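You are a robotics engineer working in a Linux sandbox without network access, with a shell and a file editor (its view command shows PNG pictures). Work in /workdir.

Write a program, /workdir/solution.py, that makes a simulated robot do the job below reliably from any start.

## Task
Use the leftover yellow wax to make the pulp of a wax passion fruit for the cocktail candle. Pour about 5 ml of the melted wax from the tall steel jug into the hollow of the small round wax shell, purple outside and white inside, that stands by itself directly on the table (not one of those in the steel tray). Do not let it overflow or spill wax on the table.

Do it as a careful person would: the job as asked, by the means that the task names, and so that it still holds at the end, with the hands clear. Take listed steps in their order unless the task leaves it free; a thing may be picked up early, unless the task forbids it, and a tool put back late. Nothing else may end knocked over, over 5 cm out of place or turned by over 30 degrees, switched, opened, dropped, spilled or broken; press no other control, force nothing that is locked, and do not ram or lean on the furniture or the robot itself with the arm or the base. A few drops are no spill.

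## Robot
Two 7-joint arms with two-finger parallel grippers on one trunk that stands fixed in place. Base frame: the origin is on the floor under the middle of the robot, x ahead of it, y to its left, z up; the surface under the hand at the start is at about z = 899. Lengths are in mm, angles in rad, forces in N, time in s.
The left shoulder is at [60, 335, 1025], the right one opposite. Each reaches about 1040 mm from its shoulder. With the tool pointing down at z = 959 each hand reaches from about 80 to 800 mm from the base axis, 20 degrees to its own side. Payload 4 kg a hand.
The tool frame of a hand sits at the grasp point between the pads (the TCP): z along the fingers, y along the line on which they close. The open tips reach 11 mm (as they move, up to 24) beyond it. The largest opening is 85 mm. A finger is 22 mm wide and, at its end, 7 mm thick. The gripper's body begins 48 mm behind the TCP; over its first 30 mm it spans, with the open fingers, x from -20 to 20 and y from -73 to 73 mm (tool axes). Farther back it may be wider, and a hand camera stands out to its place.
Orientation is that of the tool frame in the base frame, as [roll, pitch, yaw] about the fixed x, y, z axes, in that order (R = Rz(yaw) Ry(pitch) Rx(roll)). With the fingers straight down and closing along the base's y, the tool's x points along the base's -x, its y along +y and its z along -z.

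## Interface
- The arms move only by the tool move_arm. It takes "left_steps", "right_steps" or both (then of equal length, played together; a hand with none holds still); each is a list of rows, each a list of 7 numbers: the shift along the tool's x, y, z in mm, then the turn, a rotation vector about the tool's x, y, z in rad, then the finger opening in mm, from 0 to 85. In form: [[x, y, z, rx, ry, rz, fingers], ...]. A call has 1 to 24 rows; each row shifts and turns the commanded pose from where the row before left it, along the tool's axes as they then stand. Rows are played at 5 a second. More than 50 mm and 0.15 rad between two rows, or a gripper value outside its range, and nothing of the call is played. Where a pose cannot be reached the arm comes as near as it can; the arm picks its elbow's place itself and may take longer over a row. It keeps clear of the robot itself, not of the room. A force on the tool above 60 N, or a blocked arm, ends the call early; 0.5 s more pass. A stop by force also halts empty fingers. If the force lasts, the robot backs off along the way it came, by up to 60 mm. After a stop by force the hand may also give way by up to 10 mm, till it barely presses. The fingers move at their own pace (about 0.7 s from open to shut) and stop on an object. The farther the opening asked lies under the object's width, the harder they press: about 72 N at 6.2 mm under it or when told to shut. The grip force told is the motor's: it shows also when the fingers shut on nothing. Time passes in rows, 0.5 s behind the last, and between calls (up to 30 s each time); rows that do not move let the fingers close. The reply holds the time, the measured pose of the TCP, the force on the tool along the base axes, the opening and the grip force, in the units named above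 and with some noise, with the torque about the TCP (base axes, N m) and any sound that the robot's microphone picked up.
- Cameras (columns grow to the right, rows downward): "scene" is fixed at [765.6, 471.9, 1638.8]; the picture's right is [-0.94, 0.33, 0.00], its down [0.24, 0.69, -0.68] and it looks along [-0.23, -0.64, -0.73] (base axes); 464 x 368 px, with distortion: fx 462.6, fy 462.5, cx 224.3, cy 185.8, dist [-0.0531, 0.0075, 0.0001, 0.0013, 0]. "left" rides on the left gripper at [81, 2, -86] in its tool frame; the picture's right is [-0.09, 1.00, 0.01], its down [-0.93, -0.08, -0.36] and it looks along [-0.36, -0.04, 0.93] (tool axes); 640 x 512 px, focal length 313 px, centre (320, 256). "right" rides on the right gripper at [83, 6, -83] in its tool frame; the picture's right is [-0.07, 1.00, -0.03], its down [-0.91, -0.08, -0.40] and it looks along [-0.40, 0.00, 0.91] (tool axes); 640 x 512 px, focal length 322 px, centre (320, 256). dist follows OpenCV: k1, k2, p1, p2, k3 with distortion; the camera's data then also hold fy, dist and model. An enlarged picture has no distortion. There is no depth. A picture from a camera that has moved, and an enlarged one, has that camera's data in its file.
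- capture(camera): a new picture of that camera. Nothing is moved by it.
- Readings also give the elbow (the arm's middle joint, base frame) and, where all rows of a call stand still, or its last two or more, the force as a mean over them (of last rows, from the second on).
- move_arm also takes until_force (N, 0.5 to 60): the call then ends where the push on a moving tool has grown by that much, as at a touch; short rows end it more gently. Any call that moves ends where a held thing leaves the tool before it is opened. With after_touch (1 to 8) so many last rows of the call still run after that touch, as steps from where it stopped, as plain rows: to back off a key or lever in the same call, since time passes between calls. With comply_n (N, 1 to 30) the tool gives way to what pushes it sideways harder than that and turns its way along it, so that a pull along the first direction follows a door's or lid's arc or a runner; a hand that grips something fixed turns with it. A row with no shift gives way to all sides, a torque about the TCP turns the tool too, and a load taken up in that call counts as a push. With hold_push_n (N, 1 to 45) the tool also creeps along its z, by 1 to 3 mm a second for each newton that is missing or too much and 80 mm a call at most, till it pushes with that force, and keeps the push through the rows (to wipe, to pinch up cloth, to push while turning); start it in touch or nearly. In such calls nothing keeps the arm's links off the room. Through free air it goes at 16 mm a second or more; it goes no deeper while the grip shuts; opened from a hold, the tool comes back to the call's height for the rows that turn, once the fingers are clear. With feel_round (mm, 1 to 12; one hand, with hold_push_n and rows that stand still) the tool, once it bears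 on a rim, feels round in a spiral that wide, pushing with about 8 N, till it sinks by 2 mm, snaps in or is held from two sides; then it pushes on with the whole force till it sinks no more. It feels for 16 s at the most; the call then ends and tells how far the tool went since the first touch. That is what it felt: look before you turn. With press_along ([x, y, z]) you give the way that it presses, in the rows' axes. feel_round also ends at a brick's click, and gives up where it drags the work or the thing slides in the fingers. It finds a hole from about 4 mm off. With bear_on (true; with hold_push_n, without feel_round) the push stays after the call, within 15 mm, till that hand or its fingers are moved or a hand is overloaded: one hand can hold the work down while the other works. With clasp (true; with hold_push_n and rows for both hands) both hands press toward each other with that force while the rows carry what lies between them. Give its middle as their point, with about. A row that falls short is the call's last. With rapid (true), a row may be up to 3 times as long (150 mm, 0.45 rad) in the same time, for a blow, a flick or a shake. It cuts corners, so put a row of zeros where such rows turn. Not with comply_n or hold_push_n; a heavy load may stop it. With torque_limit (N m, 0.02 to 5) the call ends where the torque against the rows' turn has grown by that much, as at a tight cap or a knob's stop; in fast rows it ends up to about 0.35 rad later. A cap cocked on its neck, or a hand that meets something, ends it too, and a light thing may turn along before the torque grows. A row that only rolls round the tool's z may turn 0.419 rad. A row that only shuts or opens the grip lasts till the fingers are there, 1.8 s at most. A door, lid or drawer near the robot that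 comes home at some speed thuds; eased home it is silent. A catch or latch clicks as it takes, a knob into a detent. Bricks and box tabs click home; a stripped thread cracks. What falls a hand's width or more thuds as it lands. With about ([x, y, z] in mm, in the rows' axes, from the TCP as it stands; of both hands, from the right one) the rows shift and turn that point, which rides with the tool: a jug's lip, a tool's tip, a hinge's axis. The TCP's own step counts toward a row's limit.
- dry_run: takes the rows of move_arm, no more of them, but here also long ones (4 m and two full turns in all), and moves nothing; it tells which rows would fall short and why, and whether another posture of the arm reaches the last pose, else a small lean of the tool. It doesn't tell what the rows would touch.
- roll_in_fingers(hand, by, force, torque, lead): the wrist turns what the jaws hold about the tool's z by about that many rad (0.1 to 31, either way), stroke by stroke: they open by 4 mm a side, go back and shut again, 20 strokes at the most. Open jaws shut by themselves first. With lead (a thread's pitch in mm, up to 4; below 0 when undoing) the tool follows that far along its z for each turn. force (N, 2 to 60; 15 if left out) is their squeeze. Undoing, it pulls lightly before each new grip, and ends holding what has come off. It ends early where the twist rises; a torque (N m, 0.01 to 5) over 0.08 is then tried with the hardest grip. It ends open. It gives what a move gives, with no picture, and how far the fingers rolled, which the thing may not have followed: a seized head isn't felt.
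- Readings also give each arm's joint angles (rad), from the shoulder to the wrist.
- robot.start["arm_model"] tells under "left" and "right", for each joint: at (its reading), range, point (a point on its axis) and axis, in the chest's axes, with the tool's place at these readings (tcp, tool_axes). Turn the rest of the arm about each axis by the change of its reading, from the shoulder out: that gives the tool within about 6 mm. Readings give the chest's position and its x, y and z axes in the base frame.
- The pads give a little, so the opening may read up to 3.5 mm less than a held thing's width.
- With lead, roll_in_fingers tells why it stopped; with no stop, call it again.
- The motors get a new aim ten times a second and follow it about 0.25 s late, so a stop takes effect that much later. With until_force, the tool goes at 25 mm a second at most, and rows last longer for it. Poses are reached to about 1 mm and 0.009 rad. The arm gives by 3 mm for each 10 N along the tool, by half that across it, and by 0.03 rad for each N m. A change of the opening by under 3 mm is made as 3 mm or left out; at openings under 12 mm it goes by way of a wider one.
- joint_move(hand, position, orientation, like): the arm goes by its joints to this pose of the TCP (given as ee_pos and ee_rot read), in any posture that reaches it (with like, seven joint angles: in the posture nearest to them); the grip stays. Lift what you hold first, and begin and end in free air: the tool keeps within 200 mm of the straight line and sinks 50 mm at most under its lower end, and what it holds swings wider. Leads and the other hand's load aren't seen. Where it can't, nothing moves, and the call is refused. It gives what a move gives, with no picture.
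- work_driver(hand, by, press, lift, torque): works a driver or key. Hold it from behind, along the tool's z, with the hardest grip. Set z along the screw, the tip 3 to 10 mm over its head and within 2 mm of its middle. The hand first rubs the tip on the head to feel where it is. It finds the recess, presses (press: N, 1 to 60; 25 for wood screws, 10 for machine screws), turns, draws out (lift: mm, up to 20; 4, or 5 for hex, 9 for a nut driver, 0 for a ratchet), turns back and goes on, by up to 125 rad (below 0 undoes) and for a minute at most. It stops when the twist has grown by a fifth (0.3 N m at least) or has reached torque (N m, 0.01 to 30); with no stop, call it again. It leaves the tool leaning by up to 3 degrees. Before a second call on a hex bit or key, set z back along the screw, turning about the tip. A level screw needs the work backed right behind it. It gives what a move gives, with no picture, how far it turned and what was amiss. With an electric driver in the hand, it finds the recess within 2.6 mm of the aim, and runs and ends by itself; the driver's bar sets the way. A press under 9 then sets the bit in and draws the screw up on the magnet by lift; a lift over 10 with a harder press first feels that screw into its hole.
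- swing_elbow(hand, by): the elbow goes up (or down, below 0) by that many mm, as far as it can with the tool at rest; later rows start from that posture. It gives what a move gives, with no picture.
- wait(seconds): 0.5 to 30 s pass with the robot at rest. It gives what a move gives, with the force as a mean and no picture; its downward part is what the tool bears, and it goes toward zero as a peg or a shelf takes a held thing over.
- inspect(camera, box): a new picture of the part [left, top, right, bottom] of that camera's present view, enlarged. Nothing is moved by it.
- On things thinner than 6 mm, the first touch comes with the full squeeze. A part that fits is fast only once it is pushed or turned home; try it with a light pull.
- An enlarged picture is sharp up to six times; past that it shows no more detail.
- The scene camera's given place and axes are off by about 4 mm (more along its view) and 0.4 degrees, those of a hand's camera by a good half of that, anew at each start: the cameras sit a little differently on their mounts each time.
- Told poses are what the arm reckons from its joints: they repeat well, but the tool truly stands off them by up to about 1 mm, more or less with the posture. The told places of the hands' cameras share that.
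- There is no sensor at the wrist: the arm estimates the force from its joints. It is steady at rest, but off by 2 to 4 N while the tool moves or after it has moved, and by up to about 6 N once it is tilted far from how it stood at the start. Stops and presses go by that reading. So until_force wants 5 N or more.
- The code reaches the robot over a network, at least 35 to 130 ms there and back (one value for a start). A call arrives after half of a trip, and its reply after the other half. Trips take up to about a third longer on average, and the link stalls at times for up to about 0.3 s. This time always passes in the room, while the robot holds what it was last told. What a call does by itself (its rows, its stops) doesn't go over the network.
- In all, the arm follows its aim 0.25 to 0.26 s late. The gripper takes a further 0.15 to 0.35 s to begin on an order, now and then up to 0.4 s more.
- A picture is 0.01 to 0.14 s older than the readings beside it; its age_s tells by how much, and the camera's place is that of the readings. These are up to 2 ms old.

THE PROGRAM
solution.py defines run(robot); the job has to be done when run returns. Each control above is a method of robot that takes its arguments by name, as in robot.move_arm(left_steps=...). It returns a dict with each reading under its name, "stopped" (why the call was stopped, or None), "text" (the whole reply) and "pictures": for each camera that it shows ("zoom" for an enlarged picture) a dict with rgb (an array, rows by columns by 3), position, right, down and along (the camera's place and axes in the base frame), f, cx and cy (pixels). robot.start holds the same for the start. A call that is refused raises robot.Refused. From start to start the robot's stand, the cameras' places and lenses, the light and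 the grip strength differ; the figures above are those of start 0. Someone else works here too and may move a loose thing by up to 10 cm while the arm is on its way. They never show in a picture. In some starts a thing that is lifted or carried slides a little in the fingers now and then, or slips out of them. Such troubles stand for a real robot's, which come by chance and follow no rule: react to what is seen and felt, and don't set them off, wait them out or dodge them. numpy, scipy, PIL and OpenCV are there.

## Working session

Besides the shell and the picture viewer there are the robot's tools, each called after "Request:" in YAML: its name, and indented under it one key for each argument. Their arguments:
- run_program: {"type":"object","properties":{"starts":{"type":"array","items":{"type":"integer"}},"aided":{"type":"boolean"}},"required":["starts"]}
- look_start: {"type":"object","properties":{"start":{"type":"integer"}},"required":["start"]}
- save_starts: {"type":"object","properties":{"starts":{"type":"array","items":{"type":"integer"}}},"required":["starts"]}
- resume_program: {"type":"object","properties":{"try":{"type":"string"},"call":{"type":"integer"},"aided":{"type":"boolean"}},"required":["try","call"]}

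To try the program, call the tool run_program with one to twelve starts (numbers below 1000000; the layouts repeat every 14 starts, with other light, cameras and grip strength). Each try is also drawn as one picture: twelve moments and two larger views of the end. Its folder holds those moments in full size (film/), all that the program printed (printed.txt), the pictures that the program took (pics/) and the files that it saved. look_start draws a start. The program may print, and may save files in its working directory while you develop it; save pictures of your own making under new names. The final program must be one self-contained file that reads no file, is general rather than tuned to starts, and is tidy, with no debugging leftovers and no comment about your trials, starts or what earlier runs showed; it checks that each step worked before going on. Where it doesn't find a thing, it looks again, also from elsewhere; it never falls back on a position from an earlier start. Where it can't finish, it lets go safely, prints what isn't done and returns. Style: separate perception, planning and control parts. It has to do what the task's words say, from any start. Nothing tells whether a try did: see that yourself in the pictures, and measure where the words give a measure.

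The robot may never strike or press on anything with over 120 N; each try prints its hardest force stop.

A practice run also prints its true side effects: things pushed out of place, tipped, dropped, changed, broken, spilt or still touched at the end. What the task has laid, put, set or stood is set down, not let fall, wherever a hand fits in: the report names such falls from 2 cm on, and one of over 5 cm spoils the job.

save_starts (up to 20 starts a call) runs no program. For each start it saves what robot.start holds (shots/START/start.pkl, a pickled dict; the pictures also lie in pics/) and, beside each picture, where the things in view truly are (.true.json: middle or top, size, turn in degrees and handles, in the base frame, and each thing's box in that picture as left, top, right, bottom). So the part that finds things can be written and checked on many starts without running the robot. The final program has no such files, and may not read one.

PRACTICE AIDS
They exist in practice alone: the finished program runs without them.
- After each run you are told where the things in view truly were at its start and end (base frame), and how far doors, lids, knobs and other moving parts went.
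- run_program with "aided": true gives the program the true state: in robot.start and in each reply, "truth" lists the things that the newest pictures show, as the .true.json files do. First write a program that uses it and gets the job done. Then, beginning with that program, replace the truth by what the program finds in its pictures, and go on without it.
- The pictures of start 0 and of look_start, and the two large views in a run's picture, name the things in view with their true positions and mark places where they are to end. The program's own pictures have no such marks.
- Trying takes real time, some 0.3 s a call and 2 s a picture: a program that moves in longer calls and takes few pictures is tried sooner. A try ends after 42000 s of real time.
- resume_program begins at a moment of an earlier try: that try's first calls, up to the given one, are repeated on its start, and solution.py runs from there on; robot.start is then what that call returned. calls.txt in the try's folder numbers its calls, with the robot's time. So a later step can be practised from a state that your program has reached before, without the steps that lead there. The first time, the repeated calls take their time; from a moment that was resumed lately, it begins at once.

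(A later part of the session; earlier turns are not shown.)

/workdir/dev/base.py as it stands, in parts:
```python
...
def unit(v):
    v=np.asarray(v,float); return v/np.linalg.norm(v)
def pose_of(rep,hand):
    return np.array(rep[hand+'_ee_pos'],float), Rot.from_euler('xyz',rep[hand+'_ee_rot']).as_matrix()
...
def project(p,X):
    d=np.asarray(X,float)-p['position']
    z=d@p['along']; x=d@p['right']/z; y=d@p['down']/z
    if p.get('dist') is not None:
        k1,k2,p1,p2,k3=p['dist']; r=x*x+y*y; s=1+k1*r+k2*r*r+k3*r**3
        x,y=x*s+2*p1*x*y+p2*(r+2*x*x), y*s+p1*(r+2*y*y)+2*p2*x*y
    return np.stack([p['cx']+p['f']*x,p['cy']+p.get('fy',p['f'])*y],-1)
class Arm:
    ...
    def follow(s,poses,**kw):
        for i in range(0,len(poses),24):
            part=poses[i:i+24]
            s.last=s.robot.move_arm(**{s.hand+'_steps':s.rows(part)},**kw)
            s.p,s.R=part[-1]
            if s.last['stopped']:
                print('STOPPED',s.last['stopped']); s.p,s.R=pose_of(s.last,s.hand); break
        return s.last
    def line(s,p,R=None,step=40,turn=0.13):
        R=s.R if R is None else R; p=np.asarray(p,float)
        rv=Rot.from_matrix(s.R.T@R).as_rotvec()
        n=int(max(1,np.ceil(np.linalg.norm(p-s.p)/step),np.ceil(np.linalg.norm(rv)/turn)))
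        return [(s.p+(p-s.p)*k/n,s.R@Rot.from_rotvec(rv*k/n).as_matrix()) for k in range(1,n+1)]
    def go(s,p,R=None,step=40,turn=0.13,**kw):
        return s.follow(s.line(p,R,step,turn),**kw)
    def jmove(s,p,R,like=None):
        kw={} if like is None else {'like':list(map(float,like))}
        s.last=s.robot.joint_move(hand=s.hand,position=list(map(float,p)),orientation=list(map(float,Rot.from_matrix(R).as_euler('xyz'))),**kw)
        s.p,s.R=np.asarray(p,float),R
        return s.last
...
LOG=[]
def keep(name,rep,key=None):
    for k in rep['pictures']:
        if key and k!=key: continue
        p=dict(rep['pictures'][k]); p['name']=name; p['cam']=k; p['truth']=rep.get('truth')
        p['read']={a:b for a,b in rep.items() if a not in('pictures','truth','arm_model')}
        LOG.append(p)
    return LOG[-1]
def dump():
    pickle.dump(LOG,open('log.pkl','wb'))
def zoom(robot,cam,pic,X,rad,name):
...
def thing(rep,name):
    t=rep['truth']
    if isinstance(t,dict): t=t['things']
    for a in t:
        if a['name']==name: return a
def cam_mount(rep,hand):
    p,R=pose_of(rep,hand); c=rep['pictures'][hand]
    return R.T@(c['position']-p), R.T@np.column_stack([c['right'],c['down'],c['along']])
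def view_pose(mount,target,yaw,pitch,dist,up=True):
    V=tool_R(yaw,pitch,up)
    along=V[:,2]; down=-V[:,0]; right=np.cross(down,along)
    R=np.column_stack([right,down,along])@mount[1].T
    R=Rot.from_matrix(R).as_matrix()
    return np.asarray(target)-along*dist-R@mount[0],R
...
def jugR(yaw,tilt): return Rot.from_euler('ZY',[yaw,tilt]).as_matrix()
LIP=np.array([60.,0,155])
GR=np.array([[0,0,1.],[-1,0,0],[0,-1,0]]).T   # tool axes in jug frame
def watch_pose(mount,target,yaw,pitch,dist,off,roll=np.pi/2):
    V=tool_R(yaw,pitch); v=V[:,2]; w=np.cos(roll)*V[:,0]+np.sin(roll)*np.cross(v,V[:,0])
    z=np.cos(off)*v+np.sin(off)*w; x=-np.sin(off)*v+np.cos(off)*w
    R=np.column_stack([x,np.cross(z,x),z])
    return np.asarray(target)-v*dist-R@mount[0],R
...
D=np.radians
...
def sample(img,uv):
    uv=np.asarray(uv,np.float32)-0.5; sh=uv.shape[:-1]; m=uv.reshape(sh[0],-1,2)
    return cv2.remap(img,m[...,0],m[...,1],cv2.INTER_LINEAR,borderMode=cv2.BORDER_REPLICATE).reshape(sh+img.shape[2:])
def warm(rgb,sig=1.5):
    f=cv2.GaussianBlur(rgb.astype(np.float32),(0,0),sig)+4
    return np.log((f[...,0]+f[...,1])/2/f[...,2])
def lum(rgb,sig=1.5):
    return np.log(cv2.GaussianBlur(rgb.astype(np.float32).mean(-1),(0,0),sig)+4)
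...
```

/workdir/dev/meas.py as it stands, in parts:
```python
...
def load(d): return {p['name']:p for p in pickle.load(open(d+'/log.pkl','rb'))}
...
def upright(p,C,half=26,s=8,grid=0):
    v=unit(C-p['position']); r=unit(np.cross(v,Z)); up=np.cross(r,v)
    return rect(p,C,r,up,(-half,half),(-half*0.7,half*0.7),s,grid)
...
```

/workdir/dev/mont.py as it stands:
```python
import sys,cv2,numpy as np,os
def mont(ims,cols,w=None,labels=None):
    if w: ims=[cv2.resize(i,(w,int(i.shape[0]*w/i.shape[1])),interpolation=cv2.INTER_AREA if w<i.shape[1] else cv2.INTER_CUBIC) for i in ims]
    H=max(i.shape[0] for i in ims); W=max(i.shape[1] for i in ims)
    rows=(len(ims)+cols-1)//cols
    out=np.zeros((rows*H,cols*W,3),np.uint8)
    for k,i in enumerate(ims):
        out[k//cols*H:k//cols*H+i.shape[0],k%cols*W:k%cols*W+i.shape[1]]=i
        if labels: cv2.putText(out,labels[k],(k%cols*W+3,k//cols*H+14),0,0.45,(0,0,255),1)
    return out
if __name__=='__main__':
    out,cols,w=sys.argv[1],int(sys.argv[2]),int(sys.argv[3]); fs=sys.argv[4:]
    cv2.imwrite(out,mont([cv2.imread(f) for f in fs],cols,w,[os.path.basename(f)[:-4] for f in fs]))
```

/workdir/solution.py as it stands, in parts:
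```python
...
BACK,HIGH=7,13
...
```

```bash
cd /workdir; cat runs/009_start0/res.txt; python3 - <<'EOF'
import sys,re; sys.path.insert(0,'/workdir/dev')
from meas import *
C=np.array([800,28,920.])
L=load('runs/009_start0')
ts=[l.split()[1] for l in open('runs/009_start0/calls.txt') if 'inspect' in l][1:]
N=[n for n in L if 'r' in L[n]]
print(' '.join('%s@%s:%.2f,%s'%(n,t,L[n]['tilt'],L[n]['r'][0]) for n,t in zip(N,ts)))
N=N[5:]
cv2.imwrite('view/a.png',mont([cv2.convertScaleAbs(upright(L[n],C+3*Z,22,4.5),alpha=1.4) for n in N],8,labels=N))
EOF
```

```text
70.00:70.00/-0.333 70.08:70.00/-0.333 70.16:70.00/-0.333 70.24:70.00/-0.333 70.32:70.35/-0.337 70.40:70.35/-0.337 70.48:70.35/-0.337 70.56:70.35/-0.337 70.64:70.35/-0.337 70.72:70.92/-0.340 70.80:70.81/-0.340 70.88:70.69/-0.340 70.96:70.81/-0.340 71.04:71.21/-0.344 71.12:71.21/-0.344 71.20:71.21/-0.344 71.28:71.21/-0.344 71.36:71.21/-0.344 71.44:71.21/-0.344 71.52:71.61/-0.347 71.60:71.61/-0.347 71.52:71.61/-0.347 71.44:71.61/-0.347 71.36:71.61/-0.347 71.28:71.49/-0.347 71.20:70.98/-0.342 71.12:70.98/-0.344 71.04:70.98/-0.344 70.96:70.98/-0.344 70.88:70.98/-0.344 70.80:70.98/-0.344 70.72:70.98/-0.344 70.64:70.98/-0.344 70.56:70.40/-0.339 70.48:70.52/-0.339 70.40:70.52/-0.339 70.32:70.23/-0.337 70.24:70.29/-0.339 70.16:70.23/-0.337 70.08:70.23/-0.337
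ref@79.8:79.29,26.0 c00@81.4:79.69,26.0 c01@83.1:79.69,26.0 c02@84.7:80.20,26.0 c03@86.3:80.20,26.0 c04@87.9:80.49,26.0 c05@89.5:80.49,26.0 c06@91.1:80.78,26.0 c07@92.8:80.78,26.0 c08@94.4:81.12,26.0 c09@96.0:81.63,22.2 h00@96.1:81.63,13.6 h01@96.3:81.63,13.8 h02@96.5:81.63,15.4 h03@96.6:81.63,8.2 h04@96.8:81.63,10.4 h05@96.9:81.63,10.0 h06@97.1:81.63,4.8 b00@98.1:79.40,5.2 b01@98.3:79.40,5.4 b02@98.4:79.40,5.0 b03@98.6:79.40,5.2 b04@98.8:79.40,4.8 b05@98.9:79.40,4.8 b06@99.1:79.40,5.0 b07@99.2:79.40,4.6 b08@99.4:79.40,4.8 b09@99.6:79.40,4.8
```

View /workdir/view/a.png

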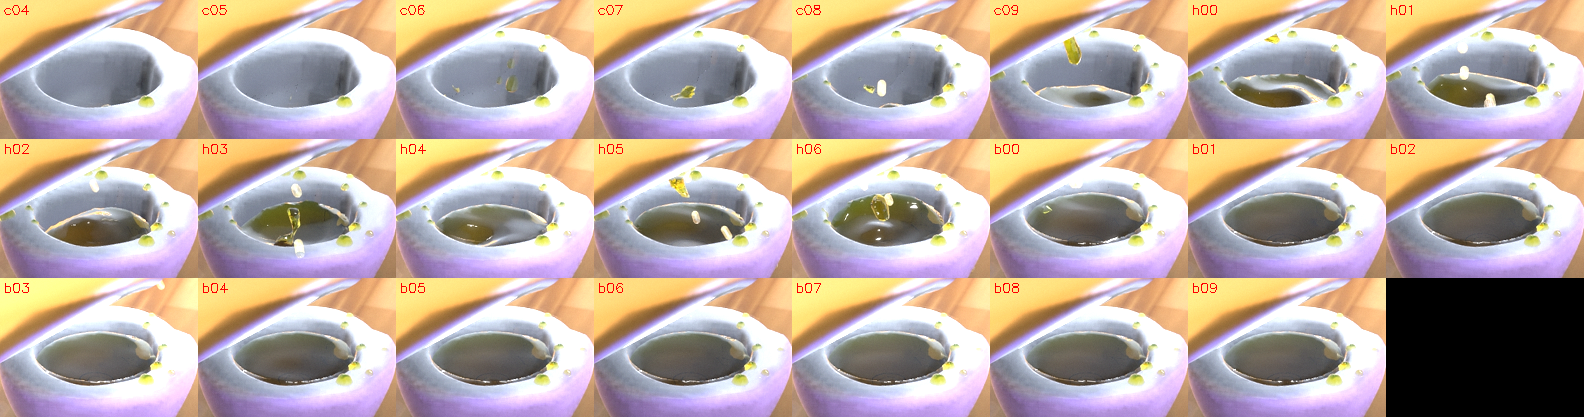

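```bash
cd /workdir
python3 - <<'EOF'
import sys,re; sys.path.insert(0,'/workdir/dev')
from meas import *
ims=[];lab=[]
for s,ns in ((1,('wide','jtop_z','jobl','jobl_z')),(3,('wide','jtop','stop_z','sobl_z')),(3,('pre','shut','tilt','rempty')),(2,('pre','shut','tilt','rempty'))):
    L=load('runs/007_start%d'%s)
    for n in ns: ims.append(L[n]['rgb'][:,:,::-1].copy()); lab.append('%d %s'%(s,n))
cv2.imwrite('view/a.png',mont(ims,4,450,lab))
EOF
```

```text
(no output)
```

View /workdir/view/a.png

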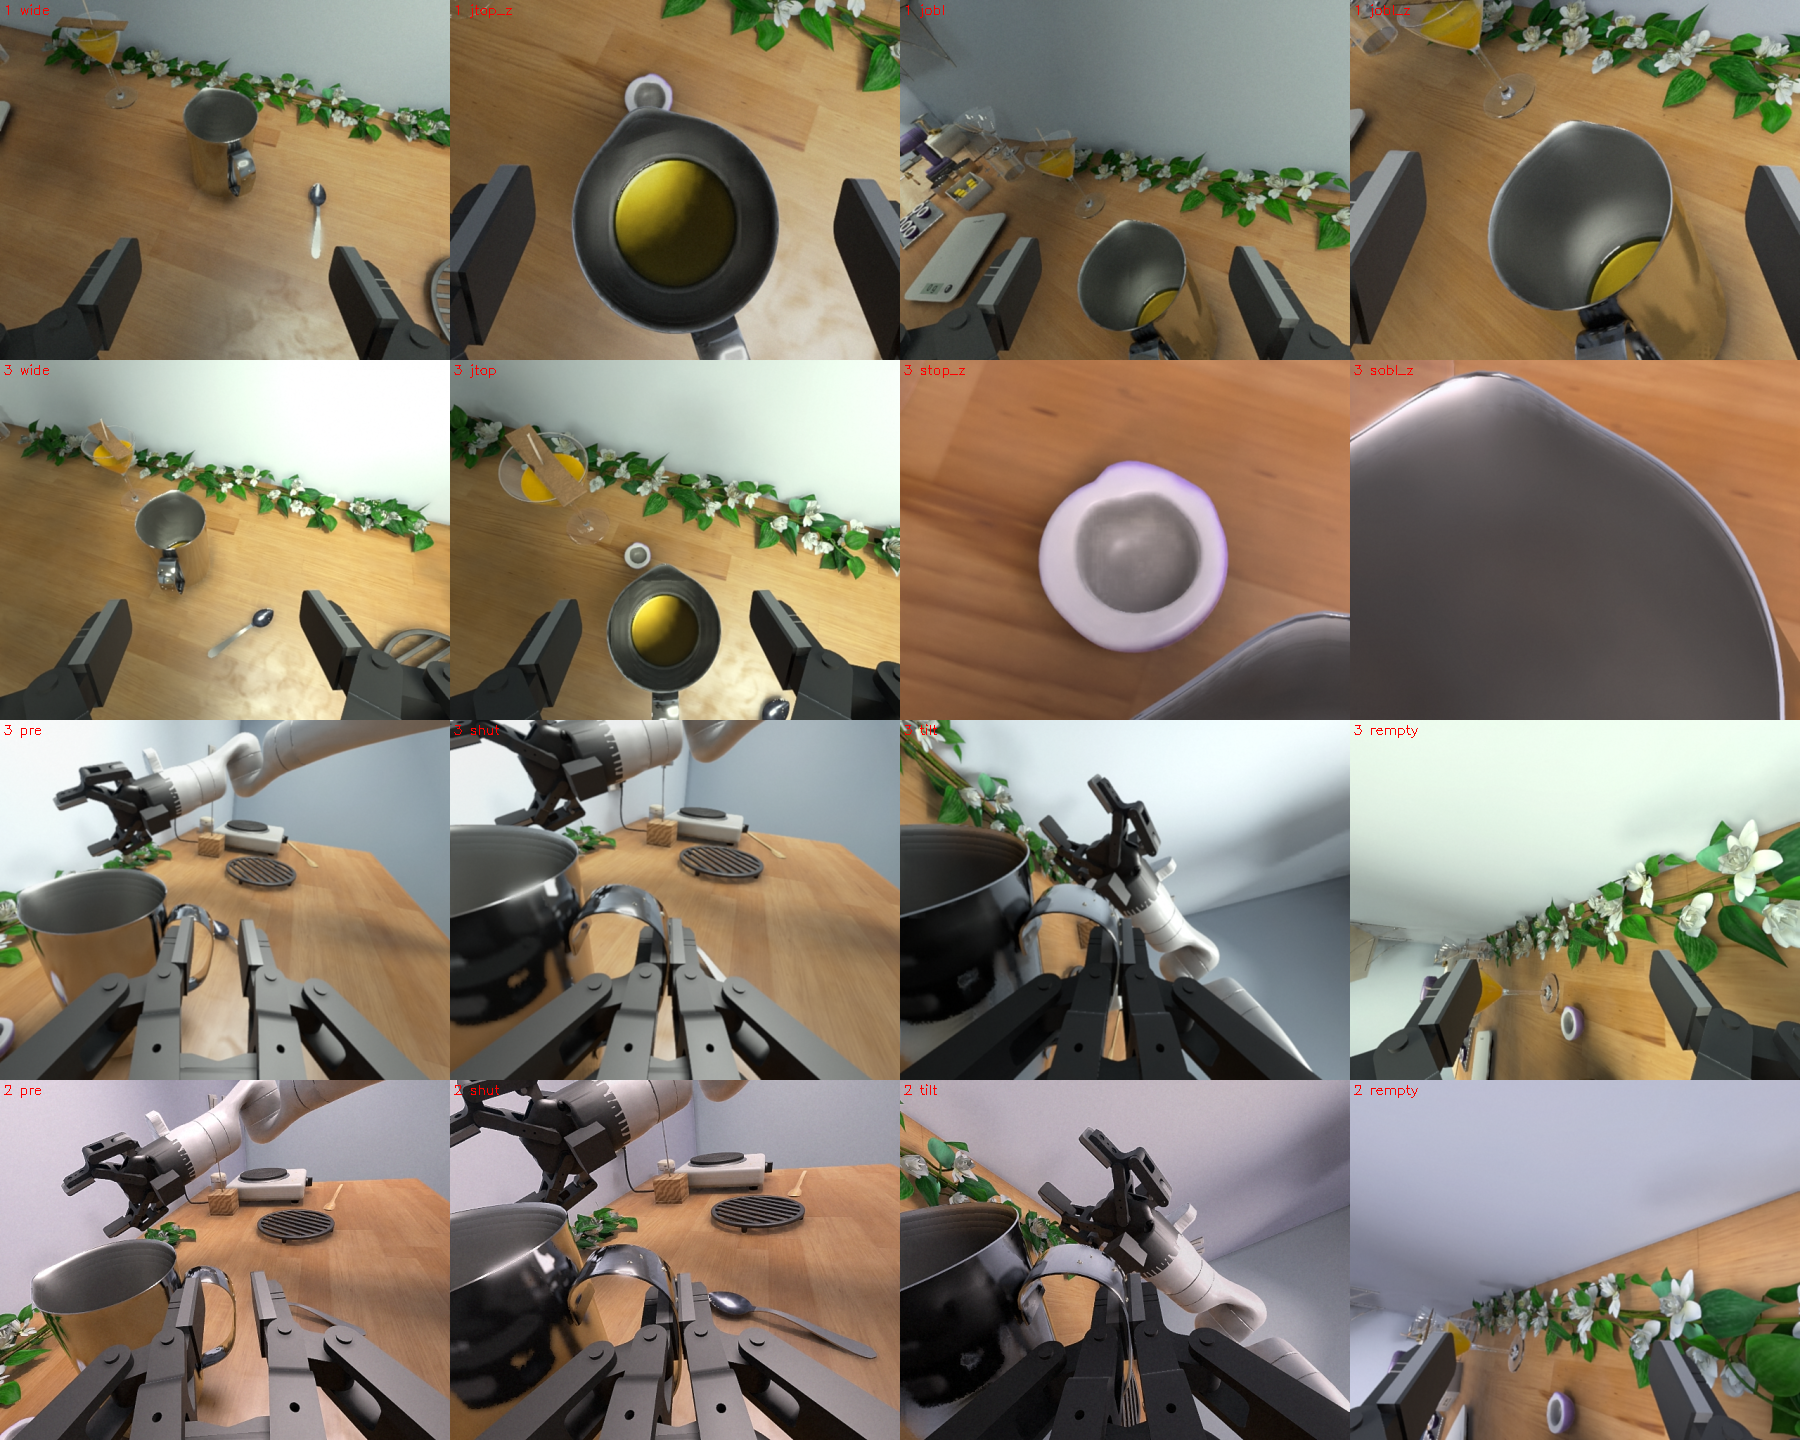

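```bash
cd /workdir; cat > dev/gauge2.py <<'EOF'
HOLLOW_DEPTH=np.array([-2,0,2,5,8.1,10.5,12.3,13.3,13.7]); HOLLOW_RADIUS=np.array([14.8,14.3,13.8,13.2,12.3,10.3,7,3.7,0])
def hollow_volume(depth):
    d=np.linspace(depth,HOLLOW_DEPTH[-1],60)
    return float(np.trapezoid(np.pi*np.interp(d,HOLLOW_DEPTH,HOLLOW_RADIUS)**2,d))/1000
class Gauge2:
    def __init__(s,p,C):
        v=C-p['position']; s.el=np.arctan2(-v[2],np.hypot(*v[:2])); s.a=unit([v[0],v[1],0]); s.r=np.cross(s.a,Z)
        g=np.arange(-30,30,0.25); X,Y=np.meshgrid(g,g)
        blue=np.log(cv2.GaussianBlur(p['rgb'].min(-1).astype(np.float32),(0,0),1.5)+4)
        I=sample(blue,project(p,C+X[...,None]*s.r+Y[...,None]*s.a)); k=np.arange(-19,19.01,0.25); r=np.hypot(*np.meshgrid(k,k))
        a=((r>15)&(r<18)).astype(np.float32); b=((r>10.5)&(r<13.5)).astype(np.float32)
        sc=cv2.filter2D(I,-1,a/a.sum()-b/b.sum()); j=np.argmax(sc*(np.hypot(X,Y)<14))
        s.C=C+X.flat[j]*s.r+Y.flat[j]*s.a
        ang=np.radians(np.arange(-180,180,3)); dirs=np.cos(ang)[:,None]*s.a+np.sin(ang)[:,None]*s.r
        rr=np.arange(11,17.6,0.1)
        prof=sample(blue,project(p,s.C+dirs[:,None]*rr[None,:,None]))
        gr=ndi.gaussian_filter(prof,(1.5,5),order=(0,1),mode=('wrap','nearest'))
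        s.edge=ndi.gaussian_filter1d(ndi.median_filter(rr[gr.argmax(1)],7,mode='wrap'),1.5,mode='wrap')
        s.outline=s.C+dirs*s.edge[:,None]
        far=np.abs(ang)<np.radians(46)
        s.d=np.arange(-0.5,12.5,0.1); rho=np.interp(s.d,HOLLOW_DEPTH,HOLLOW_RADIUS)
        rad=rho[:,None]+(s.edge[far]-14.3)[None]*np.clip(1-s.d/10,0,1)[:,None]
        off=dirs[far][None]*rad[...,None]
        s.uv=project(p,s.C+off-s.d[:,None,None]*Z)
        flat=off-(s.d/np.tan(s.el))[:,None,None]*s.a
        az=np.arctan2(flat@s.r,flat@s.a)
        s.ok=(flat@s.a>0)|(np.linalg.norm(flat,axis=-1)<np.interp(az,ang,s.edge)-1.0)
        s.ref(p)
    def ref(s,p):
        s.base=sample(warm(p['rgb']),s.uv); s.lum=sample(lum(p['rgb']),s.uv)
        s.white=np.median(s.base[s.ok&(s.d>4)[:,None]])
        bad=ndi.binary_dilation(s.base>s.white+0.15,np.ones((15,3)))
        bad=np.maximum.accumulate(bad[::-1]&s.ok[::-1])[::-1]
        s.vis=s.ok&~bad
    def profile(s,p):
        w=np.where(s.vis,sample(warm(p['rgb']),s.uv)-s.base,np.nan)
        l=np.where(s.vis,sample(lum(p['rgb']),s.uv)-s.lum,np.nan)
        use=s.vis.sum(1)>=5
        return s.d[use],np.nanmedian(w[use],1),np.nanmedian(l[use],1)
    def read(s,p):
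        d,w,l=s.profile(p)
        wet=ndi.minimum_filter1d(w,7,origin=-3,mode='nearest')>0.11
        if not wet.any(): return 13.7,0.
        k=d[wet.argmax()]
        return round(float(k),1),round(hollow_volume(k),2)
EOF
python3 - <<'EOF'
import sys,re; sys.path.insert(0,'/workdir/dev')
from meas import *
exec(open('dev/gauge2.py').read())
C=np.array([800,28,920.])
ims=[];lab=[]
for run,ref,ns in (('009_start0','ref',['c08','c09','h01','h04','b03','b09']),('005_start14','ref',['p26_80.89','p29_80.96','p33_81.03','p36_81.10','p39_81.24','back']),('005_start0','ref',['p28_81.25','p30_81.32','back']),('006_start14','ref0',['ref2','ref4','ref5'])):
    L=load('runs/'+run); g=Gauge2(L['rempty_z'],C); g.ref(L[ref])
    for n in ns:
        p=L[n]; r=g.read(p); d,w,l=g.profile(p)
        im=cv2.convertScaleAbs(p['rgb'][:,:,::-1],alpha=1.3)
        for q in project(L['rempty_z'],g.outline)[::2]: cv2.circle(im,tuple(int(a) for a in q),1,(0,0,255),-1)
        k=np.argmin(abs(g.d-r[0]))
        for q in g.uv[k][g.vis[k]]: cv2.circle(im,tuple(int(a) for a in q),1,(255,0,0),-1)
        pp=dict(p); pp['rgb']=im[:,:,::-1]; u=upright(pp,g.C,19,7.5)
        pl=np.full((100,u.shape[1],3),255,np.uint8)
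        for a,c in ((w,(0,0,255)),(-l,(255,0,0)),(0*w,(0,0,0)),(0*w+.11,(180,180,180))): cv2.polylines(pl,[np.c_[(d+.5)*22,80-a*100].astype(np.int32)],False,c)
        ims.append(np.vstack([u,pl])); lab.append('%s %s'%(n,r))
cv2.imwrite('view/a.png',mont(ims,6,labels=lab))
EOF
```

```text
(no output)
```

View /workdir/view/a.png

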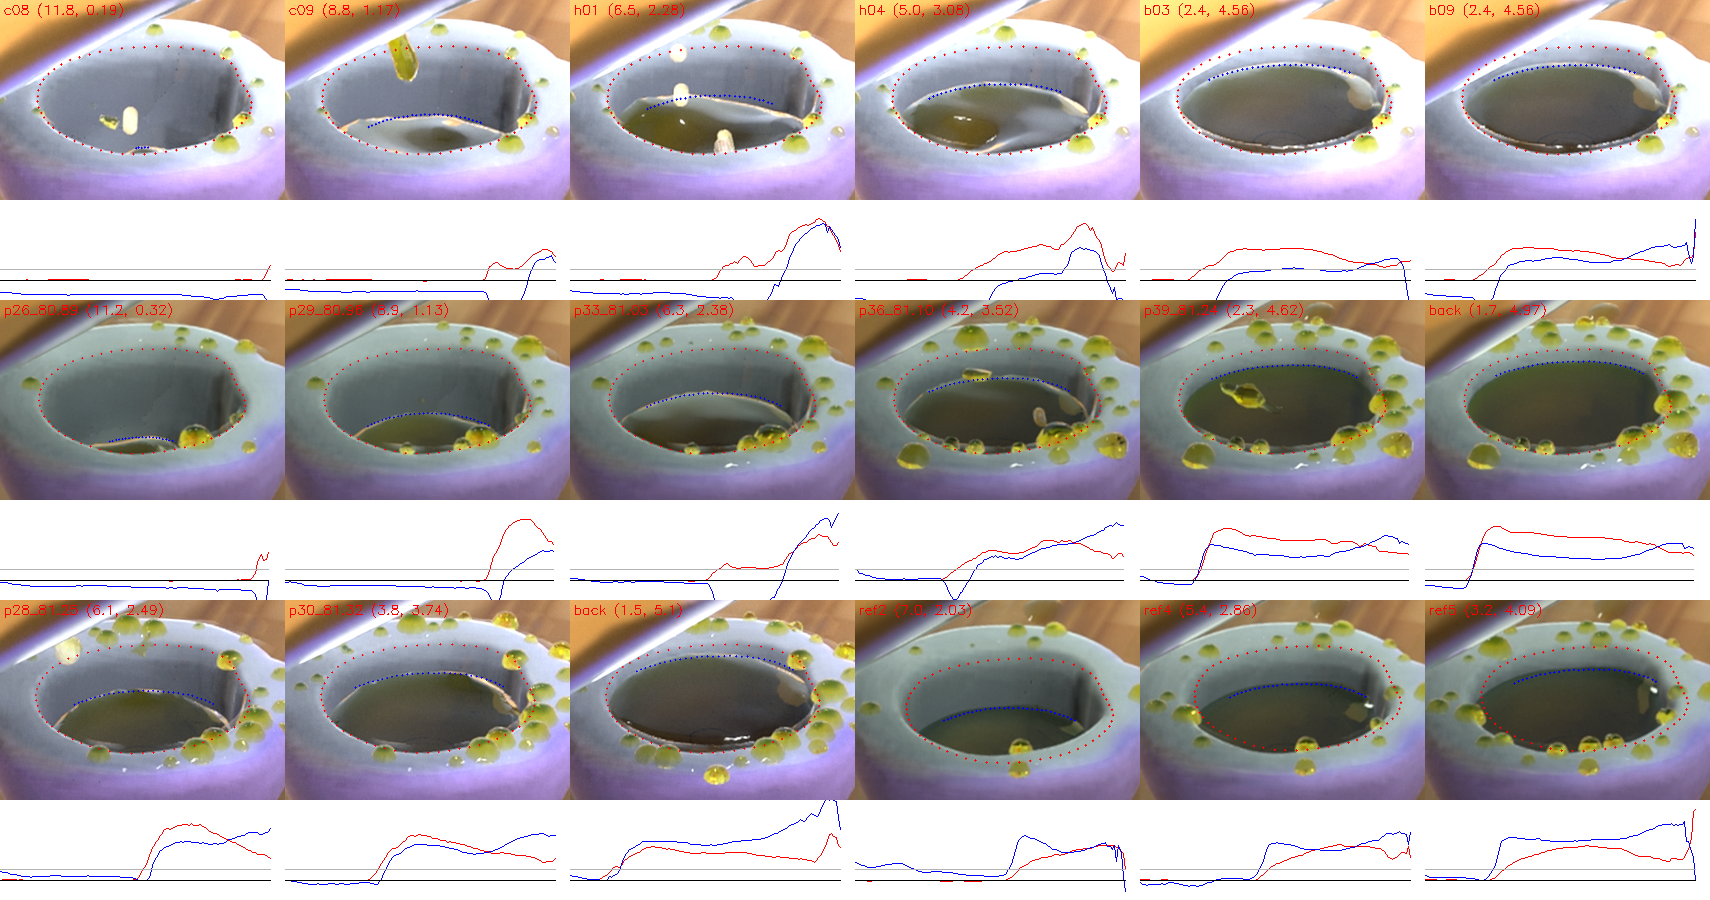

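```bash
cd /workdir; sed -i 's/mode=.nearest.)>0.11/mode="nearest")>0.075/' dev/gauge2.py; cat > dev/ex8.py <<'EOF'
def run(robot):
    S=robot.start; F=open('res.txt','w')
    def pr_(*a): print(*a,file=F,flush=True)
    R=Arm(robot,'right'); L=Arm(robot,'left')
    mR=cam_mount(S,'right')
    def truth(rep):
        jug=thing(rep,'steel pouring jug'); sh=thing(rep,'wax fruit shell')
        H=np.array(jug['handles'][0]); yaw=np.radians(jug['yaw']); C=np.array(sh['centre']); C[2]=sh['foot_top_z'][1]; T=jug['foot_top_z'][0]
        Rj=jugR(yaw,0); return Rj,H-Rj@[-94.3,0,100],yaw,C,T
    def look(arm,name,X=None,rad=0):
        p=keep(name,robot.capture(camera=arm.hand))
        if rad: zoom(robot,arm.hand,p,X,rad,name+'_z')
        return p
    def st(n,r=None):
        r=r or L.last; j=thing(r,'steel pouring jug'); p,Q=pose_of(r,'left')
        return '%s t%.1f w%.1f jug%s yaw%s tilt%s inhand c%s h%s shell%s'%(n,r['clock'],r['left_gripper_width'],j['centre'],j['yaw'],j['tilt'],(Q.T@(j['centre']-p)).round(),(Q.T@(j['handles'][0]-p)).round(),thing(r,'wax fruit shell')['centre'])
    try:
        G=np.array([-95,4,108]); psi=D(50)
        Rj,O,yaw,C,T=truth(S); pr_(st('start'))
        R.go([450,-250,1200]); pr_(st('r1',R.last))
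        R.jmove(*view_pose(mR,[720,-50,950],D(20),D(58),450)); pr_(st('wide',R.last)); look(R,'wide')
        Rj,O,yaw,C,T=truth(R.last); M=O+155*Z
        R.go(*watch_pose(mR,M,D(22),D(88),230,D(35),roll=0)); pr_(st('top',R.last)); look(R,'jtop',M,125)
        Rj,O,yaw,C,T=truth(R.last); P=O+Rj@G; Q=Rj@GR
        L.jmove(P-Q[:,2]*170+60*Z,Q,like=[0.2,0.9,-0.4,1.9,0.3,-1.1,0.2]); pr_(st('l1'))
        Rj,O,yaw,C,T=truth(L.last)
        R.go(*watch_pose(mR,C,psi+D(55),D(32),380,D(50))); pr_(st('watch',R.last))
        L.grip=26
        for k in range(2):
            Rj,O,yaw,C,T=truth(R.last if k==0 else L.last); P=O+Rj@G; Q=Rj@GR
            L.go(P-Q[:,2]*70); pr_(st('l2'))
        L.go(P,step=12); pr_(st('at'))
        L.grip=0
        L.go(P); pr_(st('shut')); look(L,'shut')
        L.go(P+15*Z,step=4); pr_(st('lift'))
        C=truth(L.last)[3]
        pr=look(R,'rempty',C,30); g=Gauge2(LOG[-1],C)
        lip0=O+Rj@LIP+15*Z
        def at(lip,y,t):
            Rj=jugR(y,t); return lip+Rj@(G-LIP),Rj@GR
        u=jugR(psi,0)[:,0]
        lip1=C-BACK*u+HIGH*Z
        def tilt(t):
            lip=lip1.copy(); lip[2]=max(lip1[2],T+8+155*np.cos(D(t))-8.5*np.sin(D(t)))
            return at(lip,psi,D(t))
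        path=[]
        for k in range(1,41):
            a=min(1,k/30); lip=lip0+(lip1-lip0)*a; b=D(70)*k/40
            lip[2]=max(lip1[2],T+15+155*np.cos(b)-8.5*np.sin(b))
            path.append(at(lip,yaw+(psi-yaw)*a,b))
        L.follow(path[:20]); pr_(st('half')); L.follow(path[20:]); pr_(st('tilt')); look(L,'tilt')
        t=79.2
        L.follow([tilt(a) for a in np.linspace(70,t-1.5,24)])
        g.ref(zoom(robot,'right',pr,C,30,'ref')); V=0
        for n in range(40):
            L.follow([tilt(t-0.75)]+[tilt(t)]*6+[tilt(t-1.5)]*4)
            d,v=g.read(zoom(robot,'right',pr,C,30,'p%02d'%n)); dose=v-V; V=v
            pr_(st('P %.2f %.2f %.2f'%(t,v,dose)))
            if v>4.35: break
            t+=0.25 if v==0 else 0.15 if dose<0.1 else 0.08 if dose<0.25 else 0.03 if dose<0.55 else -0.05 if dose<0.9 else -0.15
        L.follow(L.line(*path[-1],turn=0.03)); look(L,'after')
        L.follow(path[::-1][1:]+[(P+15*Z,Q)]); pr_(st('up')); look(L,'upright')
        zoom(robot,'right',pr,C,30,'end')
        L.go(P-0.5*Z,step=2.5); pr_(st('down')); L.grip=20; L.go(P); pr_(st('open')); L.go(P-Q[:,2]*100,step=15); pr_(st('off'))
    finally:
        dump()
EOF
(cat dev/base.py dev/gauge2.py; echo "BACK,HIGH=7,13"; cat dev/ex8.py) > solution.py
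```

```text
(no output)
```

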